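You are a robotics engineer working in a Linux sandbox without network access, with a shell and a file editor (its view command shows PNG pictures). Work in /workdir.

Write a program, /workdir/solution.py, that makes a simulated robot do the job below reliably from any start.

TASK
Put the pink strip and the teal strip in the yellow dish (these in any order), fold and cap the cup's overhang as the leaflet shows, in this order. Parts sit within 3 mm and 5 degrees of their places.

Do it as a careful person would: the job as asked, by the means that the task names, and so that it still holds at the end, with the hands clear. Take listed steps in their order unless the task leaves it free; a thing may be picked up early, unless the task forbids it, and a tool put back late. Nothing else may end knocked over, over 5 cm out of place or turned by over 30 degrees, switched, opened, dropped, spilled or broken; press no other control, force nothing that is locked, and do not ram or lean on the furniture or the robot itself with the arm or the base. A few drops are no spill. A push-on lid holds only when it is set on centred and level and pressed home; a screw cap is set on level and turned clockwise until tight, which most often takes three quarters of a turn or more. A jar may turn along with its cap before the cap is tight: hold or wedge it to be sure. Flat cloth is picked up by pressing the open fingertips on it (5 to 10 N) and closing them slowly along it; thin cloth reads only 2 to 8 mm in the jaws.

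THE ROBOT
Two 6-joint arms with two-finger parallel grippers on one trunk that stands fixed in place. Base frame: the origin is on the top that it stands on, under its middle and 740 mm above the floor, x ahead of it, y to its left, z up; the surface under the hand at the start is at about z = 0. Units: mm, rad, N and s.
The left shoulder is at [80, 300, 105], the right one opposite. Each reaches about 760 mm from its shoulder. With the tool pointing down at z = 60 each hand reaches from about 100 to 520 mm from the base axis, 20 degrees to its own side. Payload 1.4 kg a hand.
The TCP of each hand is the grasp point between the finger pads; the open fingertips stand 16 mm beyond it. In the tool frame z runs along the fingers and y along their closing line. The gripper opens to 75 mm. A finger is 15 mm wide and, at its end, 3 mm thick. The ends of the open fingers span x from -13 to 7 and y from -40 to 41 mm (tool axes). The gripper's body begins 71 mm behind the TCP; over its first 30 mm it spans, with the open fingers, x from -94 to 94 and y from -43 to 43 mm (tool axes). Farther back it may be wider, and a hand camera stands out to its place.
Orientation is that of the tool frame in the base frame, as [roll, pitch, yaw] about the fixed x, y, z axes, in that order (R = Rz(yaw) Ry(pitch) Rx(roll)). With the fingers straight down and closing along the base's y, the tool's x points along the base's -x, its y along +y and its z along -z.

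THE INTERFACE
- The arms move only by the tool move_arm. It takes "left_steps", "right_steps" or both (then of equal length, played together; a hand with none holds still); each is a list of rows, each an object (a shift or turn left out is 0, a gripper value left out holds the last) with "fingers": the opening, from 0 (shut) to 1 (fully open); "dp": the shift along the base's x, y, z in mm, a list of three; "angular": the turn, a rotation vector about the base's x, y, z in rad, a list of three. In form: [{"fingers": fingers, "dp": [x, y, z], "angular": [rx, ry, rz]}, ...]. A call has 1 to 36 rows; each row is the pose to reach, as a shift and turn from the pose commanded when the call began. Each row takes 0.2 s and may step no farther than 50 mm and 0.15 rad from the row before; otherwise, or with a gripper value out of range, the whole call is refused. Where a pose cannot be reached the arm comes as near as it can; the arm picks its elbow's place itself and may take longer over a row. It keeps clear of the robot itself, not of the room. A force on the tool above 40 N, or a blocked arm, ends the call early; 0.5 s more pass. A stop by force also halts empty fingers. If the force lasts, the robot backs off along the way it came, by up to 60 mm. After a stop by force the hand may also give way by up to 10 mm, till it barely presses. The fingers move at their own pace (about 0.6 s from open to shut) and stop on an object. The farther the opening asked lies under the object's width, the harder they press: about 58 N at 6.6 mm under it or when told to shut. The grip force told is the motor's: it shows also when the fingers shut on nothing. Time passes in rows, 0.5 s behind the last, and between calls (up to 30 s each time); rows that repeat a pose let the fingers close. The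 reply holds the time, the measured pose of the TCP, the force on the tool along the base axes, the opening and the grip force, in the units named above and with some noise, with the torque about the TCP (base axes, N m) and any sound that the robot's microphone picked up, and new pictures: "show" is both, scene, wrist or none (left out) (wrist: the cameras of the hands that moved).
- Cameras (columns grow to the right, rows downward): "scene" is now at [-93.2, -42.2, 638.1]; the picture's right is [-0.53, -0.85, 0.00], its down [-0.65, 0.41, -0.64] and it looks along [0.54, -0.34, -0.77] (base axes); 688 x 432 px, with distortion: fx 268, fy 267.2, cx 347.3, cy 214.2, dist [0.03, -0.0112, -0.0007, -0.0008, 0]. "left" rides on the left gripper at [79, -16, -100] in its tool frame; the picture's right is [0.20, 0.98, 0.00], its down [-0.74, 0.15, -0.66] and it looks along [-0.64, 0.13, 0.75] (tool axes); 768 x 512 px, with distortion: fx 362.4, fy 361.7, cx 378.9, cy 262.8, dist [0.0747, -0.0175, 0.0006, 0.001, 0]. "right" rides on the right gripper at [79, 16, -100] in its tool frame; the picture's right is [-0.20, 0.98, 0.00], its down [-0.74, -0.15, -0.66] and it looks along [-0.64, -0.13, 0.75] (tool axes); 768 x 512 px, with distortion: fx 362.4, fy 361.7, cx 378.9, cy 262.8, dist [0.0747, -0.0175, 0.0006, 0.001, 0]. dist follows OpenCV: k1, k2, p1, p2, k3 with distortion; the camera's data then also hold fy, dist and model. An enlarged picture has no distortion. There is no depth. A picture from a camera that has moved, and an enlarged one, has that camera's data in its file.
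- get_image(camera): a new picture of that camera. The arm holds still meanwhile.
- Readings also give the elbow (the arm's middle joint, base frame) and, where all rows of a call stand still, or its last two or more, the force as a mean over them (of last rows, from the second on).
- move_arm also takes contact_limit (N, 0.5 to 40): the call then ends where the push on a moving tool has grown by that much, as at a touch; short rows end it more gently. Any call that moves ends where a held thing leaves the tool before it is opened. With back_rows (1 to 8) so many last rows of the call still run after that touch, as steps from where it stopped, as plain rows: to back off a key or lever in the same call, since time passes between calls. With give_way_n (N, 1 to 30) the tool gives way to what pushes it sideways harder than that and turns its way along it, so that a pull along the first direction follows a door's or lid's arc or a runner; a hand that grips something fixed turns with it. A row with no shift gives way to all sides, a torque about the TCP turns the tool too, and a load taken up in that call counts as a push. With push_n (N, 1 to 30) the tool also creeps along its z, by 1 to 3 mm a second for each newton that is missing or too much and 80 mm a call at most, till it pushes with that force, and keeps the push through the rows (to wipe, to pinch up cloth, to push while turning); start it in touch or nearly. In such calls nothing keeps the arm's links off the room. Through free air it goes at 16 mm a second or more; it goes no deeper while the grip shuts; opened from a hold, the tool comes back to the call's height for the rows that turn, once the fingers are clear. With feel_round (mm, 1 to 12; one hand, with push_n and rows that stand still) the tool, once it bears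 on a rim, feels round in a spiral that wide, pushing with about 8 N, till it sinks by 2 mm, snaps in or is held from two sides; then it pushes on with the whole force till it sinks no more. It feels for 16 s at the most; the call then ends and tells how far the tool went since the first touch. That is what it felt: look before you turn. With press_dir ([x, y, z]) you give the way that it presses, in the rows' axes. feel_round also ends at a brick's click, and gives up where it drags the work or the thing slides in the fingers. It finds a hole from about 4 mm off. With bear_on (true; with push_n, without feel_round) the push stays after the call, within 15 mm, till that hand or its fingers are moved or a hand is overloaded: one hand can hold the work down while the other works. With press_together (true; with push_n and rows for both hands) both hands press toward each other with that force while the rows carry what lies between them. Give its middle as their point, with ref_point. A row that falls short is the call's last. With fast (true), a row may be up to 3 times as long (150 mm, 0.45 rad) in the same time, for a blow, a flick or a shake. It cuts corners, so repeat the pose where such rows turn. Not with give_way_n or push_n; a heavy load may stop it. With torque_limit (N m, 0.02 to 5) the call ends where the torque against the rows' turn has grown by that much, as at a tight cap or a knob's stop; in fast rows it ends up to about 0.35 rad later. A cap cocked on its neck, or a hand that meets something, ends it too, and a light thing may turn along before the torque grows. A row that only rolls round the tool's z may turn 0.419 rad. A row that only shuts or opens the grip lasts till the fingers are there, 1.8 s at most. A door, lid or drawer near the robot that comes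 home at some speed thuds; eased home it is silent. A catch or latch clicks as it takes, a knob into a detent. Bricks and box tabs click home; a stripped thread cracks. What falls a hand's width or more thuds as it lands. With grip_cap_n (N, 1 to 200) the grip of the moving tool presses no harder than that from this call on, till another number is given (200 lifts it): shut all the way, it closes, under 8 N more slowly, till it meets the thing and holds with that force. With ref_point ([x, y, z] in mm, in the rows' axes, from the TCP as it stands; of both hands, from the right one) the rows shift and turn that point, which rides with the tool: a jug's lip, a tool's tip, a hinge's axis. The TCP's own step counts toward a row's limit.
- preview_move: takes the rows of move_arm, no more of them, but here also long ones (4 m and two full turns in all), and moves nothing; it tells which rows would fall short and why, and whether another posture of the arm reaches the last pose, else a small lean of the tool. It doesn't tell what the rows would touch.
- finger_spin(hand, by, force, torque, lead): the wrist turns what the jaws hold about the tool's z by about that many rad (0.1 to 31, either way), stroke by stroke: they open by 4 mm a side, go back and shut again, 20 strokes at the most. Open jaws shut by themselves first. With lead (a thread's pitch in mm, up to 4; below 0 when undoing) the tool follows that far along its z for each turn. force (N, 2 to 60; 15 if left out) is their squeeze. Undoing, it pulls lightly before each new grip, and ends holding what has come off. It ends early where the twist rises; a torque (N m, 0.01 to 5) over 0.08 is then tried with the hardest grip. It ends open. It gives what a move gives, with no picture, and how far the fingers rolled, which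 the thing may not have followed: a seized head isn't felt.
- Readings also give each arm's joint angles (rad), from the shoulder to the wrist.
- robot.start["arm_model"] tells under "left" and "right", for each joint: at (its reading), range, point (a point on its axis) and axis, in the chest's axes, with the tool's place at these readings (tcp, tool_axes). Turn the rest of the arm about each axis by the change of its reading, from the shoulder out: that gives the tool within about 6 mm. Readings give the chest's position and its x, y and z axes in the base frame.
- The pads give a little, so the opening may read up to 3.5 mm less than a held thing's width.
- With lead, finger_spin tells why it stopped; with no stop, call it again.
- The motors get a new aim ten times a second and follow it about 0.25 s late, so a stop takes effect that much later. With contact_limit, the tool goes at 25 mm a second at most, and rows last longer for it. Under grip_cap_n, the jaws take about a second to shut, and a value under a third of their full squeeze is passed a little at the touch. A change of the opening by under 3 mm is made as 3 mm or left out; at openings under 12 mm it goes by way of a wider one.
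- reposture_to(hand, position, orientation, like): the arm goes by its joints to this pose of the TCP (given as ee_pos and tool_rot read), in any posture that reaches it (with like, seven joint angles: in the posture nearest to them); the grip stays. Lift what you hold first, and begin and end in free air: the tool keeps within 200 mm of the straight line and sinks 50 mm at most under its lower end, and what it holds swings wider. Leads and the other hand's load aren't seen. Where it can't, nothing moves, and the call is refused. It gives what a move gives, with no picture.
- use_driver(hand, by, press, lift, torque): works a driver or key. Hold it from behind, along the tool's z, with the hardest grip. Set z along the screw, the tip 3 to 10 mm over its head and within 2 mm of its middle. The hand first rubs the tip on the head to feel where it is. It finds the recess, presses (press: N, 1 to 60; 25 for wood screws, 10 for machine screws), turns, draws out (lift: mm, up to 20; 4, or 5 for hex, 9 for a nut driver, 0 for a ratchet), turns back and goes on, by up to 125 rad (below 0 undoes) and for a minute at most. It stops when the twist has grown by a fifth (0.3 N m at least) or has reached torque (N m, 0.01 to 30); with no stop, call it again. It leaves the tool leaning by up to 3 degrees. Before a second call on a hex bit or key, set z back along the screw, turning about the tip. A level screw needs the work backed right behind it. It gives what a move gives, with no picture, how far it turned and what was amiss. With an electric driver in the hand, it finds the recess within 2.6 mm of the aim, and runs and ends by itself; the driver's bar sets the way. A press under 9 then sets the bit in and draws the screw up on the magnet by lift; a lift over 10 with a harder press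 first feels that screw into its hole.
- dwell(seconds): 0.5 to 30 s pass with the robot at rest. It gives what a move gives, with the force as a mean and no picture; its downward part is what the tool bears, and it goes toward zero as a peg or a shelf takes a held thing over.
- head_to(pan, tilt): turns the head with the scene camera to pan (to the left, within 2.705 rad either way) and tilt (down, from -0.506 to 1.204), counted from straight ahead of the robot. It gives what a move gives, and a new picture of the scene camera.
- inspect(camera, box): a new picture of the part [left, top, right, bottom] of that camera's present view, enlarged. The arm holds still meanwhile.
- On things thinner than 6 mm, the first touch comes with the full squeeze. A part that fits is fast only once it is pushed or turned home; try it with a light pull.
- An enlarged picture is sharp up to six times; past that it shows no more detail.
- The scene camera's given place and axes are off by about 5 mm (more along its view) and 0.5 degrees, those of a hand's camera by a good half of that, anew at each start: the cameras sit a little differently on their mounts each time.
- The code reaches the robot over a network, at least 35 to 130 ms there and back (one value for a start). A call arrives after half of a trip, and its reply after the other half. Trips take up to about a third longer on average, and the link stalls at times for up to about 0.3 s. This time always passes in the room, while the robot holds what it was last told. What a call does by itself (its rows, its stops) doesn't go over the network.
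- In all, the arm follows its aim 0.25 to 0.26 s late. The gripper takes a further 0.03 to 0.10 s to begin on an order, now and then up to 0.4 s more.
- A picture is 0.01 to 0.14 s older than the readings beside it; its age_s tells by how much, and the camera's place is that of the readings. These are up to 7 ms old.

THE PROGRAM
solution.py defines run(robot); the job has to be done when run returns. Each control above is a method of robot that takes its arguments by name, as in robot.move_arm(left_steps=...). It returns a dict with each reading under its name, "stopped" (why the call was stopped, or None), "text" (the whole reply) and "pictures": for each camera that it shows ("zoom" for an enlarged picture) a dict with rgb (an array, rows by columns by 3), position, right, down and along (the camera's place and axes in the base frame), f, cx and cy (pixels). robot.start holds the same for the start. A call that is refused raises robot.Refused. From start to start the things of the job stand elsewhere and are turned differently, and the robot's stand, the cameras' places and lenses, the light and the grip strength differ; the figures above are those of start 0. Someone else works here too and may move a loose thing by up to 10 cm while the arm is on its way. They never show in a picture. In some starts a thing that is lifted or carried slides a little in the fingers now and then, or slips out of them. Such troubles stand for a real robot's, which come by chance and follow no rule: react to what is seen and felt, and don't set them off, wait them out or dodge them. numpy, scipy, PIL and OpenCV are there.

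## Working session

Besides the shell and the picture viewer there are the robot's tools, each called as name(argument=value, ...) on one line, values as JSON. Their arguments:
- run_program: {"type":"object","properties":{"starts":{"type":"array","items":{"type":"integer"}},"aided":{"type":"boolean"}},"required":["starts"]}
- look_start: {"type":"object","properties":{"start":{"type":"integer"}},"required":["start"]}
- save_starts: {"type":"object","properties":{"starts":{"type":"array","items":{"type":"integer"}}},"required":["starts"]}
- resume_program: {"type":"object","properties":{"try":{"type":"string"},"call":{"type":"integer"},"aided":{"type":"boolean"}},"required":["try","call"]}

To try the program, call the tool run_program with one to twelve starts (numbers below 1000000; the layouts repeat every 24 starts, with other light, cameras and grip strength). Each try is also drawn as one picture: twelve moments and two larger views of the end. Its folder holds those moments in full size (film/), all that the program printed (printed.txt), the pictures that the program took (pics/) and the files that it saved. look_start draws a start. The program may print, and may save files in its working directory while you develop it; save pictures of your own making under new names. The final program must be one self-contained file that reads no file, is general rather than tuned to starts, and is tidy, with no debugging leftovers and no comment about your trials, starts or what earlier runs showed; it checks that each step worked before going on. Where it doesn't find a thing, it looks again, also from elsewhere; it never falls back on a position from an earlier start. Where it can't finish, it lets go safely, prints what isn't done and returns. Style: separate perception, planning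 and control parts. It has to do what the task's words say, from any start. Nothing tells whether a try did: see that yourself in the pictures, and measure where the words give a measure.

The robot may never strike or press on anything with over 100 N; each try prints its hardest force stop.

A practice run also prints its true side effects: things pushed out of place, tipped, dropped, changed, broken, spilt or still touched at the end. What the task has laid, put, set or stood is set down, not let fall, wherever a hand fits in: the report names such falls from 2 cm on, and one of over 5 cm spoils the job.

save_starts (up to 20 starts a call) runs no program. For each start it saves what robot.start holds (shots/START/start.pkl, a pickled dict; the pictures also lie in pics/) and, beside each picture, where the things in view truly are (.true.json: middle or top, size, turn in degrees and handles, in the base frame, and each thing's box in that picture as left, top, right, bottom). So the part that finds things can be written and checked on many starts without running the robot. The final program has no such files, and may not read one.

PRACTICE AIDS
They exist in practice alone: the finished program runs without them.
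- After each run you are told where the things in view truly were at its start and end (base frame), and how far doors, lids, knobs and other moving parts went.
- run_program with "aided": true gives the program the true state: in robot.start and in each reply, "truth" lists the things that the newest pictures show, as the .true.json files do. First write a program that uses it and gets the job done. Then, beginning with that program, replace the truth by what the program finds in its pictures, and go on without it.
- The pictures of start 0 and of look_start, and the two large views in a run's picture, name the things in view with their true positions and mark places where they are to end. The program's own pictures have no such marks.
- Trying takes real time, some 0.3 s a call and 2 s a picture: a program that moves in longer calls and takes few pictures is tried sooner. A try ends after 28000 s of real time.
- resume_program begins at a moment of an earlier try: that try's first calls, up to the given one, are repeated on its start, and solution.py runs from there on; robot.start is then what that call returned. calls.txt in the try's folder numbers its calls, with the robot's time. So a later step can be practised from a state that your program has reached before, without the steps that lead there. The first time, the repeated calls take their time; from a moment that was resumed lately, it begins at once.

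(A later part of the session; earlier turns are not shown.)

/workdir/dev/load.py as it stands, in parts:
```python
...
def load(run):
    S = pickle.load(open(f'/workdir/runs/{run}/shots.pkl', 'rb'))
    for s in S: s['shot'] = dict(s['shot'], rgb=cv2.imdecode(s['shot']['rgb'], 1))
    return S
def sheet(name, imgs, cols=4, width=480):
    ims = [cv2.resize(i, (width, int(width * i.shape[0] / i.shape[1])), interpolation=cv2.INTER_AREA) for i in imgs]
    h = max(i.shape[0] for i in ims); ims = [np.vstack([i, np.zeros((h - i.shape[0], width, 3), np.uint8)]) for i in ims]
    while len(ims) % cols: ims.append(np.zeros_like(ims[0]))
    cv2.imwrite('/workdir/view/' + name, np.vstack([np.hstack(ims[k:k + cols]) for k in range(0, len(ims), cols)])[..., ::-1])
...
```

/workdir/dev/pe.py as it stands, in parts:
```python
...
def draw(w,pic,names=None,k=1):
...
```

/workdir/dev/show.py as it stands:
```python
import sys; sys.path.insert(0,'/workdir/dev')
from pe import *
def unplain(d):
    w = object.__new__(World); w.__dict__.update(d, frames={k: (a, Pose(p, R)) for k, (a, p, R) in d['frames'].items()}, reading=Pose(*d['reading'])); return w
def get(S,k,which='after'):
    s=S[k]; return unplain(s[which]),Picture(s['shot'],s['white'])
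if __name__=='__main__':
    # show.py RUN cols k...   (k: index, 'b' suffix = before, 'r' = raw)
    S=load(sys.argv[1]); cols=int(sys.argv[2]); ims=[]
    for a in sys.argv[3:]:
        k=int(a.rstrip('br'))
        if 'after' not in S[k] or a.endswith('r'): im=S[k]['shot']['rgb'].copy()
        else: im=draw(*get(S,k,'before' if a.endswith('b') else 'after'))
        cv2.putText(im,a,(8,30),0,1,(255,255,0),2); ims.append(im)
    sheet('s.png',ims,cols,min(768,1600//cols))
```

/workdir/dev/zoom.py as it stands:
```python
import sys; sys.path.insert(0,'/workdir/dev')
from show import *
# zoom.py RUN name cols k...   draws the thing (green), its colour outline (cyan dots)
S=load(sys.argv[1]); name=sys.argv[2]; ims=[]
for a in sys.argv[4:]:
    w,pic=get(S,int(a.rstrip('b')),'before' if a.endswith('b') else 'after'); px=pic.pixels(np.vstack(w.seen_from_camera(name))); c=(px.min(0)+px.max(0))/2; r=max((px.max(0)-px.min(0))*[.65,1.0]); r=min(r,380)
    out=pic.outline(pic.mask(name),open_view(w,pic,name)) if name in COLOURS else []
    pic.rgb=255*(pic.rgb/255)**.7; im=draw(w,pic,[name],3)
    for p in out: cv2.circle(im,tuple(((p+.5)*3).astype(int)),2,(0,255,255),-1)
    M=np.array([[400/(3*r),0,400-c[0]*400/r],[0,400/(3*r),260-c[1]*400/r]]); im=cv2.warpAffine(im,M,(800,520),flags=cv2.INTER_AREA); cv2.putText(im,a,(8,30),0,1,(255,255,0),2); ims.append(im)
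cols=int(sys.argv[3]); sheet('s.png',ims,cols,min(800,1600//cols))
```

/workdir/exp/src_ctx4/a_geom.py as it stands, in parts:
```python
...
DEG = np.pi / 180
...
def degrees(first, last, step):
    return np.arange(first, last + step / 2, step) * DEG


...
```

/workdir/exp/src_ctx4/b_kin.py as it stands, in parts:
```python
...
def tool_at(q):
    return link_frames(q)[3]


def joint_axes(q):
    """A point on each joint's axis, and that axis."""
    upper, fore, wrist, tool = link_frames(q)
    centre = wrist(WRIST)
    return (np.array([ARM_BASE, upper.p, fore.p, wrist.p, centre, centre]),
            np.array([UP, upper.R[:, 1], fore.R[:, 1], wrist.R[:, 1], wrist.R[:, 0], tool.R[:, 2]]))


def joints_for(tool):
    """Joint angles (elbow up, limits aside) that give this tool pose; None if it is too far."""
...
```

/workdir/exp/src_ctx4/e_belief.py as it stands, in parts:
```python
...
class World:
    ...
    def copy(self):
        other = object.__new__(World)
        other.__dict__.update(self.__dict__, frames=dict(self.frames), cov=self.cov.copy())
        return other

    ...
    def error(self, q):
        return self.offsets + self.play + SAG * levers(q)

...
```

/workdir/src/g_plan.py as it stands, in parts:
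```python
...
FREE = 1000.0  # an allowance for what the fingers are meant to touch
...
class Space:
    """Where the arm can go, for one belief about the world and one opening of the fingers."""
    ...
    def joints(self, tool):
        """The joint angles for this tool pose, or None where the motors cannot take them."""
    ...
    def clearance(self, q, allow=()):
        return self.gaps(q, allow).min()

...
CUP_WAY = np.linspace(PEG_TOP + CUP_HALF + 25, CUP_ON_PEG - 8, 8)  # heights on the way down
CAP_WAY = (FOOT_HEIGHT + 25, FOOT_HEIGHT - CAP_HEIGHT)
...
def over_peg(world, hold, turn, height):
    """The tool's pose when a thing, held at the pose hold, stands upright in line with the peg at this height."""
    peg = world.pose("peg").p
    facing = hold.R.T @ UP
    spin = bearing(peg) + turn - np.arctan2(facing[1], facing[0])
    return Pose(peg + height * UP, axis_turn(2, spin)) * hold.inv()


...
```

```bash
cd /workdir && sed -n '/CHECKPOINT put_cup/,$p' runs/023_start4/log.txt | grep -v ^END | sed 's/dq \[[^]]*\]//; s/dish([^)]*)\[[^]]*\]//' | cut -c1-170 | head -170
```

```text
CHECKPOINT put_cup_cup_62 62
 > put_cup cup
  > go
      #63 t130 r29 p [ 510.9 -134.4  280.4] w 53.2/58 F [ 0.  0. -0.] off [-3.7 -1.2 -9.4] 
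    pic 23 #64 peg(2.2,0.5)[2. 1.] cup(0.6,0.9)[2. 3. 1.] 
  > go
      #65 t136 r22 p [511.3 -93.8 309.1] w 53.2/58 F [ 2.  1. -0.] off [ -2.9  -1.  -10.3] 
    pic 24 #66 cup(0.4,0.6)[ 4. -1.  0.] 
      #67 t138 r2 p [510.9 -92.2 309.2] w 53.2/58 F [-2. -2. -2.] off [ -2.6  -1.  -10.2] 
      #68 t146 r22 p [511.2 -91.8 133.5] w 53.2/58 F [-5. -2.  4.] off [-1.6 -0.4 -2.2] 
    pic 25 #69  MISSED {'peg'}
      #70 t148 r4 p [510.9 -91.3 133.8] w 75.0/0 F [-1. -1.  0.] off [-1.9  0.1 -1.9] 
  > back_off 70
      #71 t150 r7 p [ 451.4 -119.1  152.6] w 75.0/0 F [ 2.  1. -0.] off [-0.2  0.4 -0.9] 
    pic 26 #72 cup(2.2,0.3)[3. 2. 0.] 
CHECKPOINT fold_tabs__72 72
> fold_tabs
 > go 0
      #73 t158 r31 p [ 489.5 -100.4  256.9] w 0.0/42 F [-4. -2. -3.] off [-0.5  0.7  0.5] 
 > fold_tab 0.39269908169872414 0
      #74 t160 r4 p [ 477.6 -123.5  231.7] w 0.0/43 F [4. 2. 3.] off [-0.1  0.1 -0.8] 
    pic 27 #75 dish(4.6,0.3) cap(3.8,0.3)[ 4.  3. -1.] cup(1.8,0.9)[5. 2. 0.] 
      #76 t166 r24 p [ 492.7 -108.5  232.8] w 0.0/43 F [-3. -2. -3.] off [0.5 0.4 0.5]  | heard: click
 > fold_tab 1.9634954084936207 0
      #77 t167 r5 p [ 531.6 -121.   232.8] w 0.0/43 F [-3. -1. -2.] off [-0.2  0.7  0.3] 
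    pic 28 #78  cap(2.1,0.3)[ 4.  3. -1.] 
      #79 t173 r24 p [ 517.8 -108.7  232.1] w 0.0/43 F [-4. -2. -2.] off [ 0.4 -0.5  0.5]  | heard: click
 > fold_tab 3.5342917352885173 0
      #80 t174 r5 p [530.6 -68.1 232.6] w 0.0/43 F [-5. -2. -4.] off [-0.1  0.5  0.5] 
    pic 29 #81  cap(2.3,0.2)[ 4.  3. -1.] 
      #82 t180 r25 p [515.3 -83.4 232.5] w 0.0/42 F [-3. -1. -2.] off [-0.1 -0.1  0.2]  | heard: click
 > fold_tab 5.105088062083414 0
      #83 t182 r5 p [476.2 -70.6 230.9] w 0.0/43 F [3. 2. 2.] off [ 0.  -0.6 -1.7] 
    pic 30 #84 dish(1.9,0.2) cap(1.9,0.2)[ 4.  4. -1.] cup(1.1,0.3)[5. 2. 0.] 
      #85 t188 r24 p [490.6 -83.3 233.7] w 0.0/43 F [-3. -1. -2.] off [-0.   0.3  0.7]  | heard: click
 > fold_tab 1.1780972450961724 0
      #86 t189 r6 p [ 504.6 -132.   231.9] w 0.0/43 F [1. 0. 0.] off [-0.4  0.6 -0.8] 
    pic 31 #87  cap(2.6,0.3)[ 4.  4. -1.] cup(1.9,0.2)[5. 2. 0.] 
      #88 t195 r24 p [ 505.8 -112.7  232.6] w 0.0/42 F [-3. -2. -2.] off [ 0.4 -0.4  0.6]  | heard: click
 > fold_tab 2.748893571891069 0
      #89 t197 r5 p [542.6 -92.8 232.8] w 0.0/42 F [9. 3. 5.] off [-0.   0.4  0.2] 
    pic 32 #90  cap(3.4,0.3)[ 4.  4. -1.] 
      #91 t203 r25 p [520.4 -94.4 232.5] w 0.0/43 F [3. 1. 2.] off [-0.2 -0.2  0.4]  | heard: click
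 > fold_tab 4.319689898685966 0
      #92 t204 r5 p [501.9 -57.2 232.6] w 0.0/43 F [-2. -2. -2.] off [-0.2  0.   0. ] 
    pic 33 #93  cap(1.0,0.4)[ 4.  4. -1.] cup(1.1,0.7)[4. 2. 0.] 
      #94 t210 r24 p [502.5 -78.  232.5] w 0.0/43 F [-4. -1. -2.] off [-0.6  0.4  0.8]  | heard: click
 > fold_tab 5.8904862254808625 0
      #95 t212 r5 p [465.9 -97.2 230.4] w 0.0/42 F [-1.  0. -1.] off [-0.2  0.2 -1.1] 
    pic 34 #96 dish(2.6,0.1) cap(2.7,0.2)[ 4.  4. -1.] cup(2.0,0.1)[4. 3. 0.] 
      #97 t218 r24 p [487.4 -97.3 233.4] w 0.0/43 F [-3. -1. -2.] off [0.3 0.6 0.5]  | heard: click
> move cap
CHECKPOINT pick_cap_cap_97 97
 > pick_cap cap
  > examine cap 240
   > go
      #98 t224 r28 p [ 654.2 -309.3  101.4] w 0.0/43 F [-5.  1. -1.] off [-0.5  0.4  0.3] 
    pic 35 #99 cap(1.9,0.2)[ 4.  4. -1.] 
  > take cap 72.0 25
   > reach cap 72.0
    > go 72.0
      #100 t230 r23 p [ 695.8 -289.5   52.7] w 72.0/0 F [ 1. -0.  2.] off [-0.5  0.7  0.7] 
    pic 36 #101  cap(6.3,1.7)[ 4.  3. -1.] 
      #102 t231 r2 p [ 691.4 -288.1   51.7] w 72.0/0 F [ 3.  0. -1.] off [-0.4 -0.4 -1.1] 
    pic 37 #103  cap(3.7,0.4)[ 4.  2. -1.] 
      #104 t233 r5 p [ 710.3 -290.9   40.1] w 72.0/0 F [-6.  0. -0.] off [-0.4 -0.   0.9] 
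    pic 38 #105 cap(3.1,0.3)[ 4.  2. -1.] 
      #106 t235 r5 p [ 726.  -291.8   27.3] w 72.0/0 F [-5. -0. -0.] off [-0.6  0.6  1.8] 
      #107 t236 r2 p [ 727.4 -291.4   26.7] w 72.0/0 F [-6.  0. -0.] off [0.3 0.5 1.5] 
      #108 t238 r4 p [ 726.6 -291.7   23.9] w 58.6/21 F [-1.  0.  1.] off [-0.5  0.2 -1.3] 
      #109 t239 r6 p [ 729.8 -291.    60.1] w 58.6/22 F [14. -1.  0.] off [-1.   1.1 -1.9] 
    pic 39 #110 cap(0.6,0.2)[ 3.  4. -1.] 
CHECKPOINT put_cap_cap_110 110
 > put_cap cap
  > go
      #111 t246 r26 p [502.4 -97.8 233.3] w 58.6/22 F [2. 0. 2.] off [ 0.5  0.  -0.1] 
    pic 40 #112  cap(2.6,4.2)[ 5.  2. -1.] cup(1.1,0.1)[4. 3. 0.] 
      #113 t248 r5 p [498.7 -94.6 217.6] w 58.6/22 F [4. 2. 1.] off [-0.9  0.7 -0.9] 
      #114 t249 r2 p [499.1 -94.7 218.5] w 58.6/21 F [-1. -1. -2.] off [-1.   0.7 -0.7] 
    pic 41 #115  cap(0.7,0.1)[ 6.  1. -2.] cup(0.6,0.3)[4. 3. 0.] 
      #116 t252 r8 p [498.9 -95.6 205. ] w 58.6/22 F [3. 1. 2.] off [-0.3 -0.  -0.7] 
    pic 42 #117  cap(0.5,0.1)[ 7.  1. -2.] cup(0.8,0.3)[5. 2. 0.] 
      #118 t254 r4 p [500.  -95.6 202.8] w 58.6/22 F [-1. -1.  4.] off [ 1.8 -0.2  5.3] 
    pic 43 #119  cap(0.7,0.1)[ 6.  1. -2.] cup(1.0,0.2)[5. 2. 0.] 
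      #120 t255 r4 p [501.5 -95.3 201.7] w 58.6/21 F [-3. -1. 10.] off [ 2.6  0.4 10.1] 
    pic 44 #121  cup(0.1,0.3)[4. 2. 0.] MISSED {'cap'}
      #122 t257 r3 p [504.2 -94.6 201.5] w 58.4/21 F [-6. -3. 10.] off [ 5.   1.4 14.8] 
    pic 45 #123  cup(0.9,0.5)[ 2.  2. -1.] MISSED {'cap'}
      #124 t259 r3 p [509.  -94.1 201.7] w 58.4/22 F [-6. -2.  9.] off [ 8.9  2.1 20.3] 
      #125 t260 r7 p [500.1 -96.4 204.4] w 58.4/21 F [-0.  0.  0.] off [ 0.  -0.2 -0. ] 
      #126 t263 r10 p [500.  -96.1 236.2] w 58.4/21 F [-3. -1. -2.] off [-0.1 -0.  -0.2] 
 < put_cap False
CHECKPOINT put_cap_cap_126 126
 > put_cap cap
  > go
      #127 t264 r4 p [500.  -96.1 236.2] w 58.4/21 F [-2. -0. -1.] off [-0.1 -0.2 -0.3] 
    pic 46 #128  cap(2.6,3.1)[ 5.  1. -0.] cup(1.0,0.6)[5. 2. 0.] 
      #129 t267 r7 p [499.  -95.6 214.3] w 58.4/21 F [-5. -2. -3.] off [-1.6  0.5 -1.8] 
      #130 t268 r2 p [499.2 -95.5 214.7] w 58.4/21 F [ 0.  0. -1.] off [-1.9  0.6 -2.4] 
    pic 47 #131  cap(0.2,0.0)[5. 2. 0.] cup(1.5,0.4)[5. 2. 0.] 
      #132 t270 r8 p [499.1 -95.5 203.3] w 58.4/21 F [3. 2. 2.] off [-1.2  0.6 -0.9] 
    pic 48 #133  cap(0.3,0.1)[ 5.  2. -0.] cup(0.2,0.1)[5. 2. 0.] 
      #134 t272 r4 p [500.7 -95.5 201.3] w 58.4/21 F [-4. -2.  6.] off [0.1 0.4 4.9] 
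    pic 49 #135  cap(0.7,0.6)[ 6.  2. -0.] cup(1.4,0.2)[4. 2. 0.] 
      #136 t274 r4 p [502.6 -95.3 200.7] w 58.4/21 F [-6. -3.  9.] off [ 2.5  0.8 10.7] 
    pic 50 #137  cap(0.3,0.1)[ 6.  2. -1.] cup(0.4,0.3)[3. 2. 0.] 
      #138 t276 r3 p [506.5 -93.9 201. ] w 58.4/21 F [-4. -3. 11.] off [ 6.   2.4 16.1] 
    pic 51 #139  cap(0.1,0.2)[ 5.  2. -0.] MISSED {'cup'}
      #140 t278 r4 p [511.1 -93.  201.1] w 58.4/21 F [-7. -4.  9.] off [11.1  3.  22.9] 
      #141 t280 r7 p [501.  -95.9 203.3] w 58.4/20 F [-4. -1. -1.] off [ 0.9 -0.   2.1] 
      #142 t282 r10 p [500.3 -95.7 233.9] w 58.4/21 F [-3. -1. -2.] off [-0.1  0.   0.3] 
 < put_cap False
CHECKPOINT put_cap_cap_142 142
 > put_cap cap
  > go
      #143 t284 r4 p [500.7 -96.3 233.5] w 58.4/21 F [2. 0. 1.] off [ 0.1 -0.7 -0.4] 
    pic 52 #144  cap(10.2,0.2)[-4. -2.  1.] cup(1.6,0.3)[4. 2. 0.] 
      #145 t286 r6 p [509.1 -93.  217. ] w 58.4/20 F [1. 0. 2.] off [-0.6 -0.4 -0.2] 
    pic 53 #146  cap(1.0,0.6)[-5. -2.  0.] cup(0.5,0.2)[4. 2. 0.] 
      #147 t289 r9 p [513.4 -90.4 208.3] w 58.4/20 F [1. 1. 4.] off [2.7 1.8 5.2] 
    pic 54 #148  cap(0.4,0.4)[-5. -3. -0.] cup(1.2,0.4)[4. 3. 0.] 
      #149 t290 r4 p [516.7 -88.3 207.3] w 58.4/21 F [3. 1. 7.] off [ 6.6  2.7 12.2] 
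    pic 55 #150  cap(0.3,0.3)[-6. -2. -1.] cup(0.9,0.3)[4. 3. 0.] 
      #151 t292 r3 p [519.5 -88.  205.9] w 58.4/20 F [-2. -1.  4.] off [ 9.3  3.  16.6] 
    pic 56 #152  cap(0.7,0.4)[-6. -3. -1.] cup(1.3,0.2)[4. 2. 0.] 
      #153 t294 r3 p [521.6 -87.  203.5] w 58.2/22 F [-6. -4.  6.] off [10.5  4.9 19.8] 
    pic 57 #154  cup(0.8,0.2)[5. 2. 0.] MISSED {'cap'}
      #155 t296 r4 p [523.1 -86.6 202.1] w 58.2/23 F [-2. -1. 10.] off [12.4  5.2 24.6] 
      #156 t298 r7 p [514.4 -90.4 205.2] w 58.2/23 F [-2.  0. -1.] off [3.6 1.3 4.6] 
      #157 t301 r10 p [510.7 -91.7 232.8] w 58.2/23 F [-3. -1. -1.] off [-0.3 -0.2 -0.2] 
 < put_cap False
CHECKPOINT put_cap_cap_157 157
 > put_cap cap
  > go
      #158 t302 r4 p [510.4 -91.1 231.6] w 58.2/23 F [3. 2. 2.] off [-0.8  0.1 -1.8] 
    pic 58 #159  cap(5.6,18.4)[-5. -3.  4.] cup(2.1,0.3)[ 6.  3. -0.] 
      #160 t304 r7 p [510.5 -90.2 213.8] w 58.2/23 F [-4. -2. -2.] off [ 0.3 -0.1  0.6] 
    pic 59 #161  cap(0.2,0.2)[-4. -2.  7.] cup(2.0,0.2)[ 6.  3. -0.] 
      #162 t307 r10 p [517.9 -87.1 206.5] w 58.2/23 F [3. 2. 6.] off [8.3 3.9 9.3] 
    pic 60 #163  cap(1.2,0.3)[-2. -2.  8.] cup(1.2,0.1)[ 6.  3. -0.] 
      #164 t309 r4 p [520.3 -86.4 203.6] w 58.2/23 F [2. 1. 7.] off [12.1  5.5 14.7] 
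    pic 61 #165  cap(0.7,0.2)[-2. -2.  6.] cup(1.0,0.2)[ 6.  3. -0.] 
      #166 t311 r3 p [521.9 -86.8 202. ] w 58.2/23 F [ 0.  0. 10.] off [14.6  5.8 18.6] 
    pic 62 #167  cap(0.4,0.1)[-2. -1.  6.] cup(0.8,0.2)[ 5.  3. -0.] 
      #168 t312 r3 p [523.3 -86.6 200.5] w 58.2/24 F [-1. -1. 12.] off [16.7  6.4 22.3] 
    pic 63 #169  cap(0.4,0.1)[-2. -1.  6.] cup(0.6,0.1)[ 5.  3. -0.] 
      #170 t314 r4 p [526.  -86.3 198.2] w 58.2/23 F [-4. -2. 13.] off [19.8  6.7 26.3] 
      #171 t316 r7 p [521.2 -87.6 204.7] w 58.2/23 F [0. 1. 0.] off [14.6  5.2  9.5] 
      #172 t319 r10 p [508.4 -93.1 228.4] w 58.2/23 F [-7. -4. -6.] off [ 0.9 -0.7  0.5] 
 < put_cap False
CHECKPOINT put_cap_cap_172 172
 > put_cap cap
  > go
      #173 t320 r4 p [508.2 -92.3 227.3] w 58.2/22 F [3. 1. 1.] off [ 0.2 -0.1 -1.3] 
    pic 64 #174  cap(1.0,3.2)[-2.  0.  8.] cup(1.7,0.4)[ 5.  3. -0.] 
      #175 t322 r5 p [511.4 -91.3 216.9] w 58.2/22 F [6. 3. 6.] off [4.7 1.9 4. ] 
      #176 t323 r3 p [511.5 -90.9 215.7] w 58.2/22 F [-2. -0. -0.] off [9.  4.  6.9] 
      #177 t325 r3 p [511.8 -91.9 214.9] w 58.2/23 F [-4. -2. -0.] off [13.5  5.   9.1] 
      #178 t326 r3 p [510.8 -90.4 214.9] w 58.2/23 F [5. 1. 6.] off [16.8  7.6 11.3] 
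    pic 65 #179  cap(1.5,0.4)[-0.  1.  7.] cup(2.3,0.3)[ 5.  3. -0.] 
      #180 t329 r11 p [513.4 -89.5 208. ] w 58.2/22 F [-1. -1.  8.] off [25.6 11.6 21.6] 
    pic 66 #181  cap(0.5,0.1)[0. 2. 7.] cup(3.8,0.7)[ 5.  3. -0.] 
      #182 t331 r5 p [518.  -88.8 202.7] w 58.2/23 F [ 2.  0. 13.] off [32.  13.6 26.2] 
    pic 67 #183  cap(1.1,0.4)[2. 2. 6.] cup(1.7,0.2)[ 5.  3. -0.] 
      #184 t333 r3 p [519.8 -88.2 200.6] w 58.2/23 F [ 1.  0. 15.] off [34.6 15.4 29.3] 
    pic 68 #185  cap(0.4,0.1)[2. 2. 6.] cup(0.7,0.2)[ 5.  3. -0.] 
      #186 t335 r3 p [521.1 -87.8 198.4] w 58.2/23 F [ 0. -1. 15.] off [36.5 16.2 32.1] 
    pic 69 #187  cap(0.6,0.2)[2. 1. 5.] cup(1.0,0.2)[5. 2. 1.] 
      #188 t336 r4 p [522.4 -87.3 194.5] w 58.2/23 F [ 1.  0. 16.] off [38.7 17.1 34.5] 
      #189 t338 r7 p [516.7 -88.7 202.8] w 58.2/22 F [1. 1. 3.] off [32.2 15.2 19.2] 
```

```bash
cd /workdir && grep -n "heard" runs/023_start4/log.txt | tail -n 3 | cut -c1-200; grep -n "heard" runs/023_start7/log.txt | tail -n 2 | cut -c1-200; cat > dev/st.py <<'EOF'
import sys; sys.path.insert(0,'/workdir/dev')
from show import *
def state(pattern):
    f=sorted(glob.glob('/workdir/runs/'+pattern))[-1]; return unplain(pickle.load(open(f,'rb'))['world'])
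def I(v): return np.round(v).astype(int)
def why(sp,q,allow,m):
    keep=sp.solids; bad=[]
    for nm in sorted(set(n for n,_ in keep)):
        sp.solids=[x for x in keep if x[0]==nm]
        if sp.clearance(q,allow)<m: bad.append('%s %.0f'%(nm,sp.clearance(q,allow)))
    sp.solids=keep; return bad
EOF
cat > /tmp/t5.py <<'EOF'
from st import *
for run,name,way in (('023_start1/state_put_cup*','cup',CUP_WAY[[0,-1]]),('023_start2/state_put_cup*','cup',CUP_WAY[[0,-1]]),('023_start5/state_put_cap*','cap',CAP_WAY)):
    w=state(run); sp=Space(w,w.opening); print(run, I(w.error(w.motors)/DEG*10))
    for turn in degrees(-40,40,20):
        o=''
        for h in way:
            p=over_peg(w,w.frames[name][1],turn,h); q=joints_for(p); o+=' %s %s %s'%(None if q is None else I(q/DEG), sp.joints(p) is not None, why(sp,q,{"peg": FREE, "cup": FREE, "table": 30},8))
        print(I(turn/DEG),o)
EOF
PYTHONPATH=dev python3 /tmp/t5.py
```

```text
295:      #210 t367 r6 p [ 474.9 -107.1  220.5] w 58.2/23 F [-6. -2. -4.] off [-23.9 -10.7  -8.2] dq [ -1 -16  31  46  -2   1] | heard: click
300:      #215 t374 r8 p [500.9 -96.1 201.5] w 58.2/23 F [4. 0. 1.] off [-22.  -11.5  -7.7] dq [ -1  -5 -10  76   2   3] | heard: click
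302:      #217 t376 r4 p [502.4 -95.9 198.5] w 58.2/23 F [2. 1. 7.] off [-21.  -10.9  -2.2] dq [ -1  -6 -17  78   3   2] | heard: click, click
151:      #100 t224 r24 p [485.5 -79.  239.6] w 0.0/34 F [-3. -1. -3.] off [-0.3  0.4  0.5] dq [ 1 -1  1 -1  3  2] | heard: click
184:      #122 t260 r4 p [504.3 -75.4 207.6] w 58.5/24 F [-2. -0. 14.] off [ 0.9  0.3 10. ] dq [  0  -5 -10   1   1  -2] | heard: snapTraceback (most recent call last):
  File "/tmp/t5.py", line 1, in <module>
    from st import *
  File "/workdir/dev/st.py", line 2, in <module>
    from show import *
  File "/workdir/dev/show.py", line 2, in <module>
    from pe import *
  File "/workdir/dev/pe.py", line 2, in <module>
    from load import *
  File "/workdir/dev/load.py", line 1, in <module>
    import pickle, cv2, numpy as np, glob
ModuleNotFoundError: No module named 'cv2'
```

```bash
cd /workdir && echo $PYTHONPATH; PYTHONPATH=$PYTHONPATH:dev python3 /tmp/t5.py
```

```text
023_start1/state_put_cup* [ -3   5  -7  -5   8 -14]
-40  [ 37  -5 100  13 147  15] True [] [ 37   5 134 -31 147  15] True ['board -1']
-20  [ 30 -14 109   6 120   6] True [] [ 30  -3 144 -40 120   6] True ['board -1']
0  [ 19 -17 112   5  90   0] True [] [ 19  -6 148 -42  90   0] True ['board -1']
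20  [  8 -14 109   6  59  -6] True [] [  8  -3 144 -40  59  -6] True ['board -1']
40  [  1  -5 100  13  33 -15] True [] [  1   5 134 -31  33 -15] True ['board -1']
023_start2/state_put_cup* [-2  3 -3 12 -3 11]
-40  [ 38  -6 101  14 147  16] True [] [ 38   3 136 -31 147  16] True ['board 3']
-20  [ 31 -15 111   6 121   6] True [] [ 31  -4 146 -40 121   6] True ['board 3']
0  [ 19 -19 113   5  90   0] True [] [ 19  -8 149 -42  90   0] True ['board 3']
20  [  8 -15 111   6  59  -6] True [] [  8  -4 146 -40  59  -6] True ['board 3']
40  [  0  -6 101  14  32 -16] True [] [  0   3 136 -30  32 -16] True ['board 3']
023_start5/state_put_cap* [-1  2 -4 11  3 -6]Traceback (most recent call last):
  File "/tmp/t5.py", line 7, in <module>
    p=over_peg(w,w.frames[name][1],turn,h); q=joints_for(p); o+=' %s %s %s'%(None if q is None else I(q/DEG), sp.joints(p) is not None, why(sp,q,{"peg": FREE, "cup": FREE, "table": 30},8))
                                                                                                                                        ~~~^^^^^^^^^^^^^^^^^^^^^^^^^^^^^^^^^^^^^^^^^^^^^^^^
  File "/workdir/dev/st.py", line 10, in why
    if sp.clearance(q,allow)<m: bad.append('%s %.0f'%(nm,sp.clearance(q,allow)))
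       ~~~~~~~~~~~~^^^^^^^^^
  File "<string>", line 933, in clearance
  File "<string>", line 919, in gaps
  File "<string>", line 144, in link_frames
TypeError: 'NoneType' object is not subscriptable
```

```bash
cd /workdir && sed -i 's/why(sp,q,{"peg"/None if q is None else why(sp,q,{"peg"/' /tmp/t5.py && PYTHONPATH=$PYTHONPATH:dev python3 /tmp/t5.py | tail -n 6; sed -n '/CHECKPOINT pick_cap/,$p' runs/023_start5/log.txt | grep -v ^END | cut -c1-170; grep -n "False\|STOPPED\|MISSED" runs/023_start[12567]/log.txt | cut -c1-170
```

```text
023_start5/state_put_cap* [-1  2 -4 11  3 -6]
-40  None False None [ 34  46  24  85 113  39] True []
-20  None False None [ 32  34  45  69 102  18] True []
0  None False None [29 32 49 65 90 -1] True []
20  None False None [ 26  34  45  69  78 -20] True []
40  None False None [ 24  45  24  85  67 -40] True []
CHECKPOINT pick_cap_cap_101 101
 > pick_cap cap
  > examine cap 240
   > go
      #102 t224 r28 p [ 555.3 -273.8  119.3] w 0.0/39 F [ 1. -1.  2.] off [-1.8 -1.2 -0.1] dq [-2 -2  3  1 -1 -5]
    pic 36 #103 cap(3.1,0.6)[-1.  0. -0.] dish(4.9,0.7)[-3.  1.] 
  > take cap 72.0 25
   > reach cap 72.0
    > go 72.0
      #104 t229 r18 p [ 588.4 -260.8   61.6] w 72.0/0 F [ 2. -2. -0.] off [-1.1  0.4 -1.6] dq [ 0  2 -2  4  0 -1]
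    pic 37 #105 cap(1.3,0.2)[-1. -0.  0.] dish(0.9,0.4)[-3.  0.] 
      #106 t230 r2 p [ 588.9 -260.5   60.6] w 72.0/0 F [-1. -1. -1.] off [-0.8  0.3 -1.1] dq [ 0  2 -2  4 -2  0]
    pic 38 #107 cap(0.3,0.1)[-2. -1.  0.] dish(0.2,0.2)[-4. -0.] 
      #108 t232 r5 p [ 601.1 -261.1   43.6] w 72.0/0 F [-4. -0. -0.] off [-1.  -1.4 -0.1] dq [-2  1 -3  6 -2  0]
    pic 39 #109 cap(1.6,0.2)[-1. -1.  0.] dish(2.0,0.2)[-4. -0.] 
      #110 t234 r5 p [ 612.3 -260.5   28.7] w 72.0/0 F [-2. -0.  2.] off [ 0.1 -0.1 -0.1] dq [ 0  2 -5  5 -1  0]
      #111 t236 r4 p [ 612.8 -260.6   27.2] w 59.1/22 F [-0.  0.  0.] off [ 0.6 -0.2 -1.6] dq [ 0  5 -7  5  1  0]
      #112 t238 r6 p [ 618.7 -260.    63.6] w 59.1/22 F [ 2. -0.  1.] off [ 0.8 -0.1 -2.9] dq [ 1  7 -7  4  2  0]
    pic 40 #113 cap(1.0,0.3)[-0. -1.  0.] dish(2.2,0.1)[-4. -0.] 
CHECKPOINT put_cap_cap_113 113
 > put_cap cap
GIVEUP the cup is out of reach
runs/023_start1/log.txt:20:    pic 4 #11 peg(3.4,0.5)[ 1. -3.] rest(2.8,0.4)[ 2. -2.] pink(2.2,0.6) MISSED {'teal'}
runs/023_start1/log.txt:50:    pic 11 #30 rest(1.7,0.3)[ 3. -1.] cup(1.9,0.4)[ 4. -1.  0.] MISSED {'teal'}
runs/023_start1/log.txt:74: < put_strip False
runs/023_start2/log.txt:23:    pic 5 #13 rest(2.7,0.5)[-8.  4.] pink(2.3,0.6) MISSED {'teal'}
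runs/023_start2/log.txt:53:    pic 12 #32 rest(1.1,0.4)[-7.  3.] cup(0.9,0.4)[-6.  3.  0.] MISSED {'teal'}
runs/023_start2/log.txt:76: < put_strip False
runs/023_start2/log.txt:86: < put_strip False
runs/023_start2/log.txt:96: < put_strip False
runs/023_start5/log.txt:20:    pic 4 #11 cap(1.6,0.3)[ 1.  1. -0.] dish(2.6,0.4) peg(2.0,0.4)[1. 1.] rest(1.5,0.4)[1. 0.] cup(1.2,0.3)[1. 0. 0.] pink(1.1,0.5) MISSED {'te
runs/023_start5/log.txt:50:    pic 11 #30 cap(1.3,0.2)[ 0.  0. -0.] dish(2.2,0.3) peg(1.6,0.3)[1. 1.] rest(0.6,0.3)[0. 1.] cup(0.4,0.3)[ 1. -0.  0.] MISSED {'teal'}
runs/023_start5/log.txt:55:    pic 12 #32 dish(0.6,0.1)[-1. -0.] cup(0.8,0.2)[ 1. -0.  0.] MISSED {'teal'}
runs/023_start5/log.txt:57:    pic 13 #34 dish(0.1,0.0)[-1. -0.] cup(0.1,0.0)[ 1. -0.  0.] MISSED {'teal'}
runs/023_start5/log.txt:59:    pic 14 #36 dish(2.6,0.2)[-1. -0.] cup(1.0,0.2)[ 1. -0.  0.] MISSED {'teal'}
runs/023_start5/log.txt:65:    pic 15 #42 dish(2.1,0.2)[-1. -0.] cup(0.9,0.2)[ 1. -0.  0.] MISSED {'teal'}
runs/023_start5/log.txt:71: < put_strip False
runs/023_start5/log.txt:114:      #72 t145 r22 p [493.2 -60.5 136. ] w 53.4/57 F [-4. -2.  1.] off [-2.2  0.8 -1.7] dq [ 2 -4 -3 18  0  3] | stopped in row 22 (right hand
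runs/023_start5/log.txt:115:    pic 26 #73 dish(27.0,2.4)[ 99. -21.] MISSED {'peg'}
runs/023_start6/log.txt:23:    pic 5 #13 peg(9.9,2.1)[-13.   5.] rest(7.8,2.1)[-14.   6.] cup(5.9,2.1)[-14.   6.  -0.] pink(6.1,2.4) MISSED {'teal'}
runs/023_start6/log.txt:54:    pic 12 #33 rest(4.7,0.9)[-20.   4.] cup(3.9,0.9)[-18.   4.   0.] MISSED {'teal'}
runs/023_start7/log.txt:14:    pic 3 #10 peg(3.4,0.6)[-5.  5.] rest(2.9,0.2)[-5.  3.] pink(2.8,0.5) MISSED {'teal'}
runs/023_start7/log.txt:24:    pic 5 #14 peg(2.1,0.4)[-5.  5.] rest(2.0,0.4)[-5.  3.] pink(1.7,0.4) MISSED {'teal'}
runs/023_start7/log.txt:54:    pic 12 #33 peg(2.7,0.3)[-3.  5.] rest(1.8,0.3)[-2.  3.] cup(1.6,0.3)[-0.  3.  0.] MISSED {'teal'}
runs/023_start7/log.txt:111:    pic 26 #72 dish(3.2,0.3)[-5.  8.] MISSED {'peg'}
```

```bash
cd /workdir && f() { sed -n "$2p" runs/023_start$1/log.txt | sed 's/dq \[[^]]*\]//' | cut -c1-190; echo; }; f 1 64,84; f 2 66,100; f 5 50,82; f 5 110,124
```

```text
CHECKPOINT put_strip_teal_40 40
 > put_strip teal
  > go
      #41 t91 r36 p [ 608.6 -169.7  122.1] w 0.7/54 F [0. 0. 2.] off [-0.7  0.3  1.5] 
      #42 t92 r4 p [ 616.1 -181.4   83.4] w 0.7/55 F [-0. -1.  1.] off [-0.8  0.3  1.2] 
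    pic 16 #43 cap(4.5,0.7)[ 4. -2. -1.] teal(0.2,0.9) 
  > examine dish 330
   > go
      #44 t96 r12 p [ 561.2 -101.4  200.7] w 0.7/54 F [ 0.  0. -1.] off [ 1.   0.  -1.3] 
    pic 17 #45 cap(2.8,0.6)[ 3. -1.  0.] dish(2.8,0.4)[ 3. -2.] peg(2.4,0.4)[ 4. -2.] teal(0.1,0.3) 
 < put_strip False
CHECKPOINT put_strip_teal_45 45
 > put_strip teal
  > go
      #46 t102 r12 p [ 613.  -184.9   82.2] w 0.7/54 F [-9. -2. -2.] off [-0.6  0.7  1.2] 
    pic 18 #47 cap(4.5,0.7)[ 2. -2.  1.] dish(4.1,0.4)[ 3. -3.] teal(0.2,0.2) 
      #48 t103 r2 p [ 610.7 -186.6   73.2] w 0.7/55 F [2. 1. 1.] off [-0.8  0.5 -0.3] 
      #49 t105 r8 p [ 607.7 -188.3   36.7] w 0.7/54 F [-1.  1.  1.] off [-0.1 -0.3  1.7] 
      #50 t107 r4 p [ 607.4 -188.1   36.2] w 13.6/0 F [1. 1. 1.] off [-0.4 -0.1  1.2] 
      #51 t109 r7 p [ 612.8 -186.7  101. ] w 13.6/0 F [ 0.  0. -2.] off [ 0.3 -0.3 -1.5] 
    pic 19 #52 cap(0.9,0.2)[ 2. -2.  1.] dish(0.9,0.2)[ 3. -3.] 

    pic 16 #42 cup(0.7,0.1)[-6.  3.  0.] teal(0.4,0.4) 
CHECKPOINT put_strip_teal_42 42
 > put_strip teal
  > go
      #43 t94 r31 p [ 697.5 -191.2   99.2] w 0.7/58 F [3. 0. 1.] off [-0.2 -0.1  1.5] 
    pic 17 #44 teal(0.0,1.1) 
  > examine dish 330
   > go
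      #45 t101 r28 p [ 579.  -106.8  207.2] w 0.7/59 F [5. 1. 3.] off [-0.6 -0.2 -0.6] 
    pic 18 #46 dish(1.3,0.2)[-7.  7.] peg(1.6,0.2)[-6.  4.] teal(0.1,0.5) 
 < put_strip False
CHECKPOINT put_strip_teal_46 46
 > put_strip teal
  > go
      #47 t111 r29 p [ 697.5 -192.5   97.5] w 0.7/58 F [1. 1. 0.] off [-0.2  0.1 -0.1] 
    pic 19 #48 teal(0.1,1.2) 
  > examine dish 330
   > go
      #49 t118 r28 p [ 579.5 -106.   207. ] w 0.7/58 F [4. 2. 2.] off [-0.1  0.7 -1. ] 
    pic 20 #50 dish(1.6,0.2)[-7.  7.] peg(1.6,0.2)[-6.  4.] teal(0.1,0.4) 
 < put_strip False
CHECKPOINT put_strip_teal_50 50
 > put_strip teal
  > go
      #51 t126 r28 p [ 694.9 -191.6   96.9] w 0.7/59 F [-4.  0. -0.] off [-0.8  0.9  0.2] 
    pic 21 #52 teal(0.3,0.6) 
  > examine dish 330
   > go
      #53 t134 r28 p [ 579.7 -107.5  207.3] w 0.7/58 F [2. 0. 1.] off [ 0.1 -0.5 -1.1] 
    pic 22 #54 dish(0.9,0.1)[-7.  7.] peg(1.2,0.2)[-6.  4.] teal(0.1,0.5) 
 < put_strip False
CHECKPOINT put_strip_teal_54 54
 > put_strip teal
  > go
      #55 t139 r12 p [ 606.9 -167.8   83.3] w 0.7/59 F [6. 2. 1.] off [-0.3  0.7 -1.2] 

    pic 11 #30 cap(1.3,0.2)[ 0.  0. -0.] dish(2.2,0.3) peg(1.6,0.3)[1. 1.] rest(0.6,0.3)[0. 1.] cup(0.4,0.3)[ 1. -0.  0.] MISSED {'teal'}
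  > take teal 22.0 200
   > reach teal 22.0
    > go 22.0
      #31 t63 r11 p [ 372.7 -208.   120.3] w 21.7/0 F [-2.  0. -2.] off [-0.4 -0.  -1.2] 
    pic 12 #32 dish(0.6,0.1)[-1. -0.] cup(0.8,0.2)[ 1. -0.  0.] MISSED {'teal'}
      #33 t65 r2 p [ 372.7 -208.1  120.3] w 21.7/0 F [-2.  0. -1.] off [-0.3 -0.1 -0.5] 
    pic 13 #34 dish(0.1,0.0)[-1. -0.] cup(0.1,0.0)[ 1. -0.  0.] MISSED {'teal'}
      #35 t67 r5 p [ 371.8 -199.3  103.2] w 21.7/0 F [-0. -1.  1.] off [-0.   0.1  1.6] 
    pic 14 #36 dish(2.6,0.2)[-1. -0.] cup(1.0,0.2)[ 1. -0.  0.] MISSED {'teal'}
      #37 t69 r4 p [ 369.8 -192.9   89.7] w 21.7/0 F [-0. -1.  0.] off [-1.  -0.4  1.7] 
      #38 t70 r2 p [ 369.7 -192.9   89.6] w 21.7/0 F [-0. -0.  1.] off [-1.4 -0.4  1.9] 
      #39 t71 r2 p [ 370.2 -193.3   87.8] w 21.7/0 F [-3. -0. -0.] off [-1.3 -0.9  0.5] 
      #40 t73 r4 p [ 370.1 -192.9   87.3] w 0.6/57 F [-1.  0.  0.] off [-1.4 -0.5 -0. ] 
      #41 t74 r5 p [ 371.  -191.7  115.7] w 0.6/57 F [ 0. -1. -1.] off [-0.1  0.8 -0.6] 
    pic 15 #42 dish(2.1,0.2)[-1. -0.] cup(0.9,0.2)[ 1. -0.  0.] MISSED {'teal'}
CHECKPOINT put_strip_teal_42 42
 > put_strip teal
  > go
      #43 t83 r26 p [ 740.8 -200.    93.6] w 0.6/57 F [10.  1.  1.] off [-2.  -0.2 -1.3] 
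    pic 16 #44 dish(92.3,94.7)[94.  2.] teal(0.6,0.7) 
 < put_strip False
CHECKPOINT put_strip_teal_44 44
 > put_strip teal
  > go
      #45 t89 r12 p [ 770.9 -202.5   84.7] w 0.6/57 F [-4. -1.  0.] off [0.9 0.7 0.8] 
    pic 17 #46 dish(35.6,3.9)[ 97. -16.] teal(0.1,0.2) 
      #47 t91 r4 p [ 771.3 -233.    76.4] w 0.6/57 F [-6. -1. -1.] off [-0.8  0.6 -1.6] 
      #48 t93 r8 p [ 771.2 -230.2   47.8] w 0.6/57 F [ 3. -1.  4.] off [1.6 1.8 7.7] 
      #49 t94 r3 p [ 772.3 -229.9   45.9] w 0.6/57 F [-6. -1.  6.] off [ 4.3  2.7 12. ] 
      #50 t95 r2 p [ 772.  -228.5   45.3] w 0.6/57 F [-4. -1.  8.] off [ 6.4  4.  15.2] 
      #51 t96 r2 p [ 771.7 -228.1   45.6] w 0.6/57 F [4. 0. 9.] off [ 8.1  4.6 18.2] 
      #52 t98 r4 p [ 772.  -227.8   46.4] w 13.7/0 F [-5. -0.  8.] off [ 8.4  4.9 19. ] 

  > go
      #69 t136 r22 p [493.9 -60.3 312.9] w 53.4/56 F [0. 0. 0.] off [-3.6  0.5 -9.9] 
    pic 25 #70 cup(0.2,0.4)[ 1. -0.  1.] 
      #71 t137 r2 p [494.  -60.5 311.4] w 53.4/57 F [-2.  0. -0.] off [-2.9  0.1 -9.9] 
      #72 t145 r22 p [493.2 -60.5 136. ] w 53.4/57 F [-4. -2.  1.] off [-2.2  0.8 -1.7]  | stopped in row 22 (right hand): the force on the tool changed by as much as was asked; the commande
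    pic 26 #73 dish(27.0,2.4)[ 99. -21.] MISSED {'peg'}
      #74 t148 r4 p [492.4 -59.9 136.3] w 75.0/0 F [-0. -1.  0.] off [-0.8  0.6  0.3] 
  > back_off 70
      #75 t150 r7 p [432.1 -94.  146.3] w 75.0/0 F [2. 1. 0.] off [-0.6  0.5  0.4] 
    pic 27 #76 
CHECKPOINT fold_tabs__76 76
> fold_tabs
 > go 0
      #77 t158 r32 p [474.  -78.5 247.1] w 0.0/39 F [-4. -2. -2.] off [ 0.3 -1.   1. ] 
 > fold_tab 0.39269908169872414 0
```

```bash
cd /workdir && cat > /tmp/v1.py <<'EOF'
from st import *
ims=[]
for a in sys.argv[2:]:
    run,k=a.split(':'); S=load(run); kk=int(k.rstrip('br'))
    im=S[kk]['shot']['rgb'].copy() if k.endswith('r') or 'after' not in S[kk] else draw(*get(S,kk,'before' if k.endswith('b') else 'after'))
    cv2.putText(im,a,(8,30),0,1,(255,255,0),2); ims.append(im)
cols=int(sys.argv[1]); sheet('s.png',ims,cols,min(768,1500//cols))
EOF
cp /tmp/v1.py dev/v.py; python3 dev/v.py 3 023_start1:16 023_start2:17 023_start5:16b 023_start5:16 023_start5:12 023_start5:14
```

```text
(no output)
```

View /workdir/view/s.png

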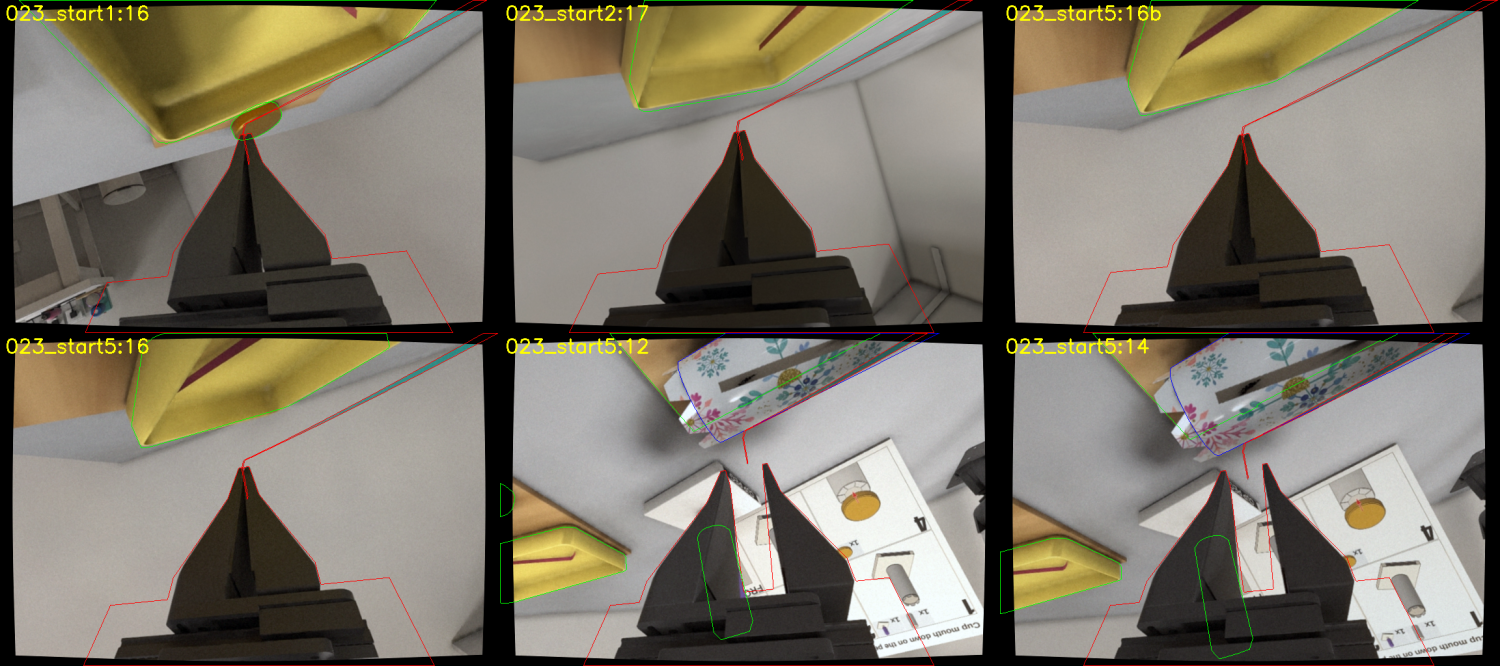

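```bash
cd /workdir && cat > /tmp/k.py <<'EOF'
from st import *
import re
rows=[]
for run in ('022_start0','023_start4','023_start7','023_start5'):
    S=load(run); dq={}
    for l in open(f'runs/{run}/log.txt'):
        m=re.match(r'\s+#(\d+) .* dq \[([^\]]*)\]',l)
        if m: dq[int(m[1])]=np.array(m[2].split(),float)/10*DEG
    for s in S:
        if s['n']-1 in dq and 'after' in s:
            r=s['reply']; q=np.array(r['right_joint angles'])[[0,1,3,4,5,6]]; P,A=joint_axes(q); p=tool_at(q).p
            F=np.array(r['right_contact_force']); T=np.array(r['right_wrist_torque'])*1000
            tau=np.array([a@(np.cross(p-o,F)+T) for o,a in zip(P,A)])/1000
            w=unplain(s['after']); rows.append(np.r_[dq[s['n']-1],tau,w.play,F])
R=np.array(rows); np.set_printoptions(precision=3)
for j in range(6):
    d,t=R[:,j],R[:,6+j]; k=(d@t)/(d@d); print(j,'k Nm/rad %.1f'%k,'rms res Nm %.2f'%np.std(t-k*d),'rms tau %.2f'%t.std(),'flex deg/Nm %.3f'%((R[:,12+j]@t)/(t@t)/DEG))
big=R[np.abs(R[:,20])>8]
print(np.c_[big[:,1:4]/DEG,big[:,7:10],big[:,13:16]/DEG].round(2))
EOF
PYTHONPATH=$PYTHONPATH:dev python3 /tmp/k.py
```

```text
0 k Nm/rad -15.6 rms res Nm 0.31 rms tau 0.31 flex deg/Nm 0.017
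1 k Nm/rad 249.6 rms res Nm 1.58 rms tau 2.41 flex deg/Nm -0.015
2 k Nm/rad 80.0 rms res Nm 1.77 rms tau 1.89 flex deg/Nm 0.137
3 k Nm/rad 9.9 rms res Nm 0.85 rms tau 0.95 flex deg/Nm 0.056
4 k Nm/rad 7.2 rms res Nm 0.12 rms tau 0.13 flex deg/Nm 0.526
5 k Nm/rad 1.3 rms res Nm 0.07 rms tau 0.07 flex deg/Nm -0.464
[[ -0.6   -0.9    0.3   -6.23  -4.07  -0.54   0.02  -0.71   0.45]
 [ -0.8   -1.3    0.5   -8.41  -4.95  -0.18  -0.05  -0.76   0.46]
 [ -1.2   -1.2    0.3   -9.68  -5.66  -0.2   -0.21  -0.85   0.42]
 [ -1.7   -0.7   -0.6  -10.71  -6.33  -0.35  -0.39  -0.98   0.36]
 [ -0.6   -0.4   -0.7   -4.88  -3.58  -1.07  -0.08   0.15  -0.54]
 [ -0.9   -0.3   -1.9   -5.5   -3.35  -0.69  -0.24   0.53  -0.81]
 [ -0.7   -0.1   -1.2   -4.8   -2.71  -0.48  -0.14   0.27  -0.66]
 [ -0.9   -0.1   -2.5   -5.57  -3.87  -1.18  -0.14   0.19  -0.67]
 [ -0.9   -0.2   -4.5   -4.9   -3.86  -1.38   0.46  -1.05   0.16]
 [ -1.2   -0.2   -5.2   -5.97  -4.38  -1.33   0.39  -1.03   0.16]
 [ -0.7   -0.9   -6.9   -4.32  -2.97  -0.91   0.56  -1.3   -0.18]
 [ -1.2   -0.3   -9.1   -6.31  -5.07  -2.13   0.55  -1.41  -0.15]
 [ -1.2   -0.6   -9.7   -7.33  -5.58  -2.08   0.52  -1.37  -0.24]
 [ -1.2   -1.1   -9.9   -7.51  -5.47  -1.82   0.5   -1.4   -0.31]
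 [ -0.7   -0.5   -9.5   -5.11  -4.55  -2.45   0.23  -0.65  -0.51]
 [ -1.3   -0.7   -9.5   -8.23  -6.08  -2.06   0.37  -1.44  -0.26]
 [ -1.2   -1.8   -9.1  -10.37  -6.95  -1.67   0.18  -1.7   -0.28]
 [ -2.    -1.1  -10.   -12.97  -9.19  -2.6    0.    -1.97  -0.21]]
```

```bash
cd /workdir && python3 dev/zoom.py 023_start4 cap 3 38 39 40 41 44 52 58 59 80 2>&1 | tail -n 1; python3 -c "
import sys; sys.path.insert(0,'dev')
from st import *
print(len(load('023_start4')))"
```

```text
IndexError: list index out of range
80
```

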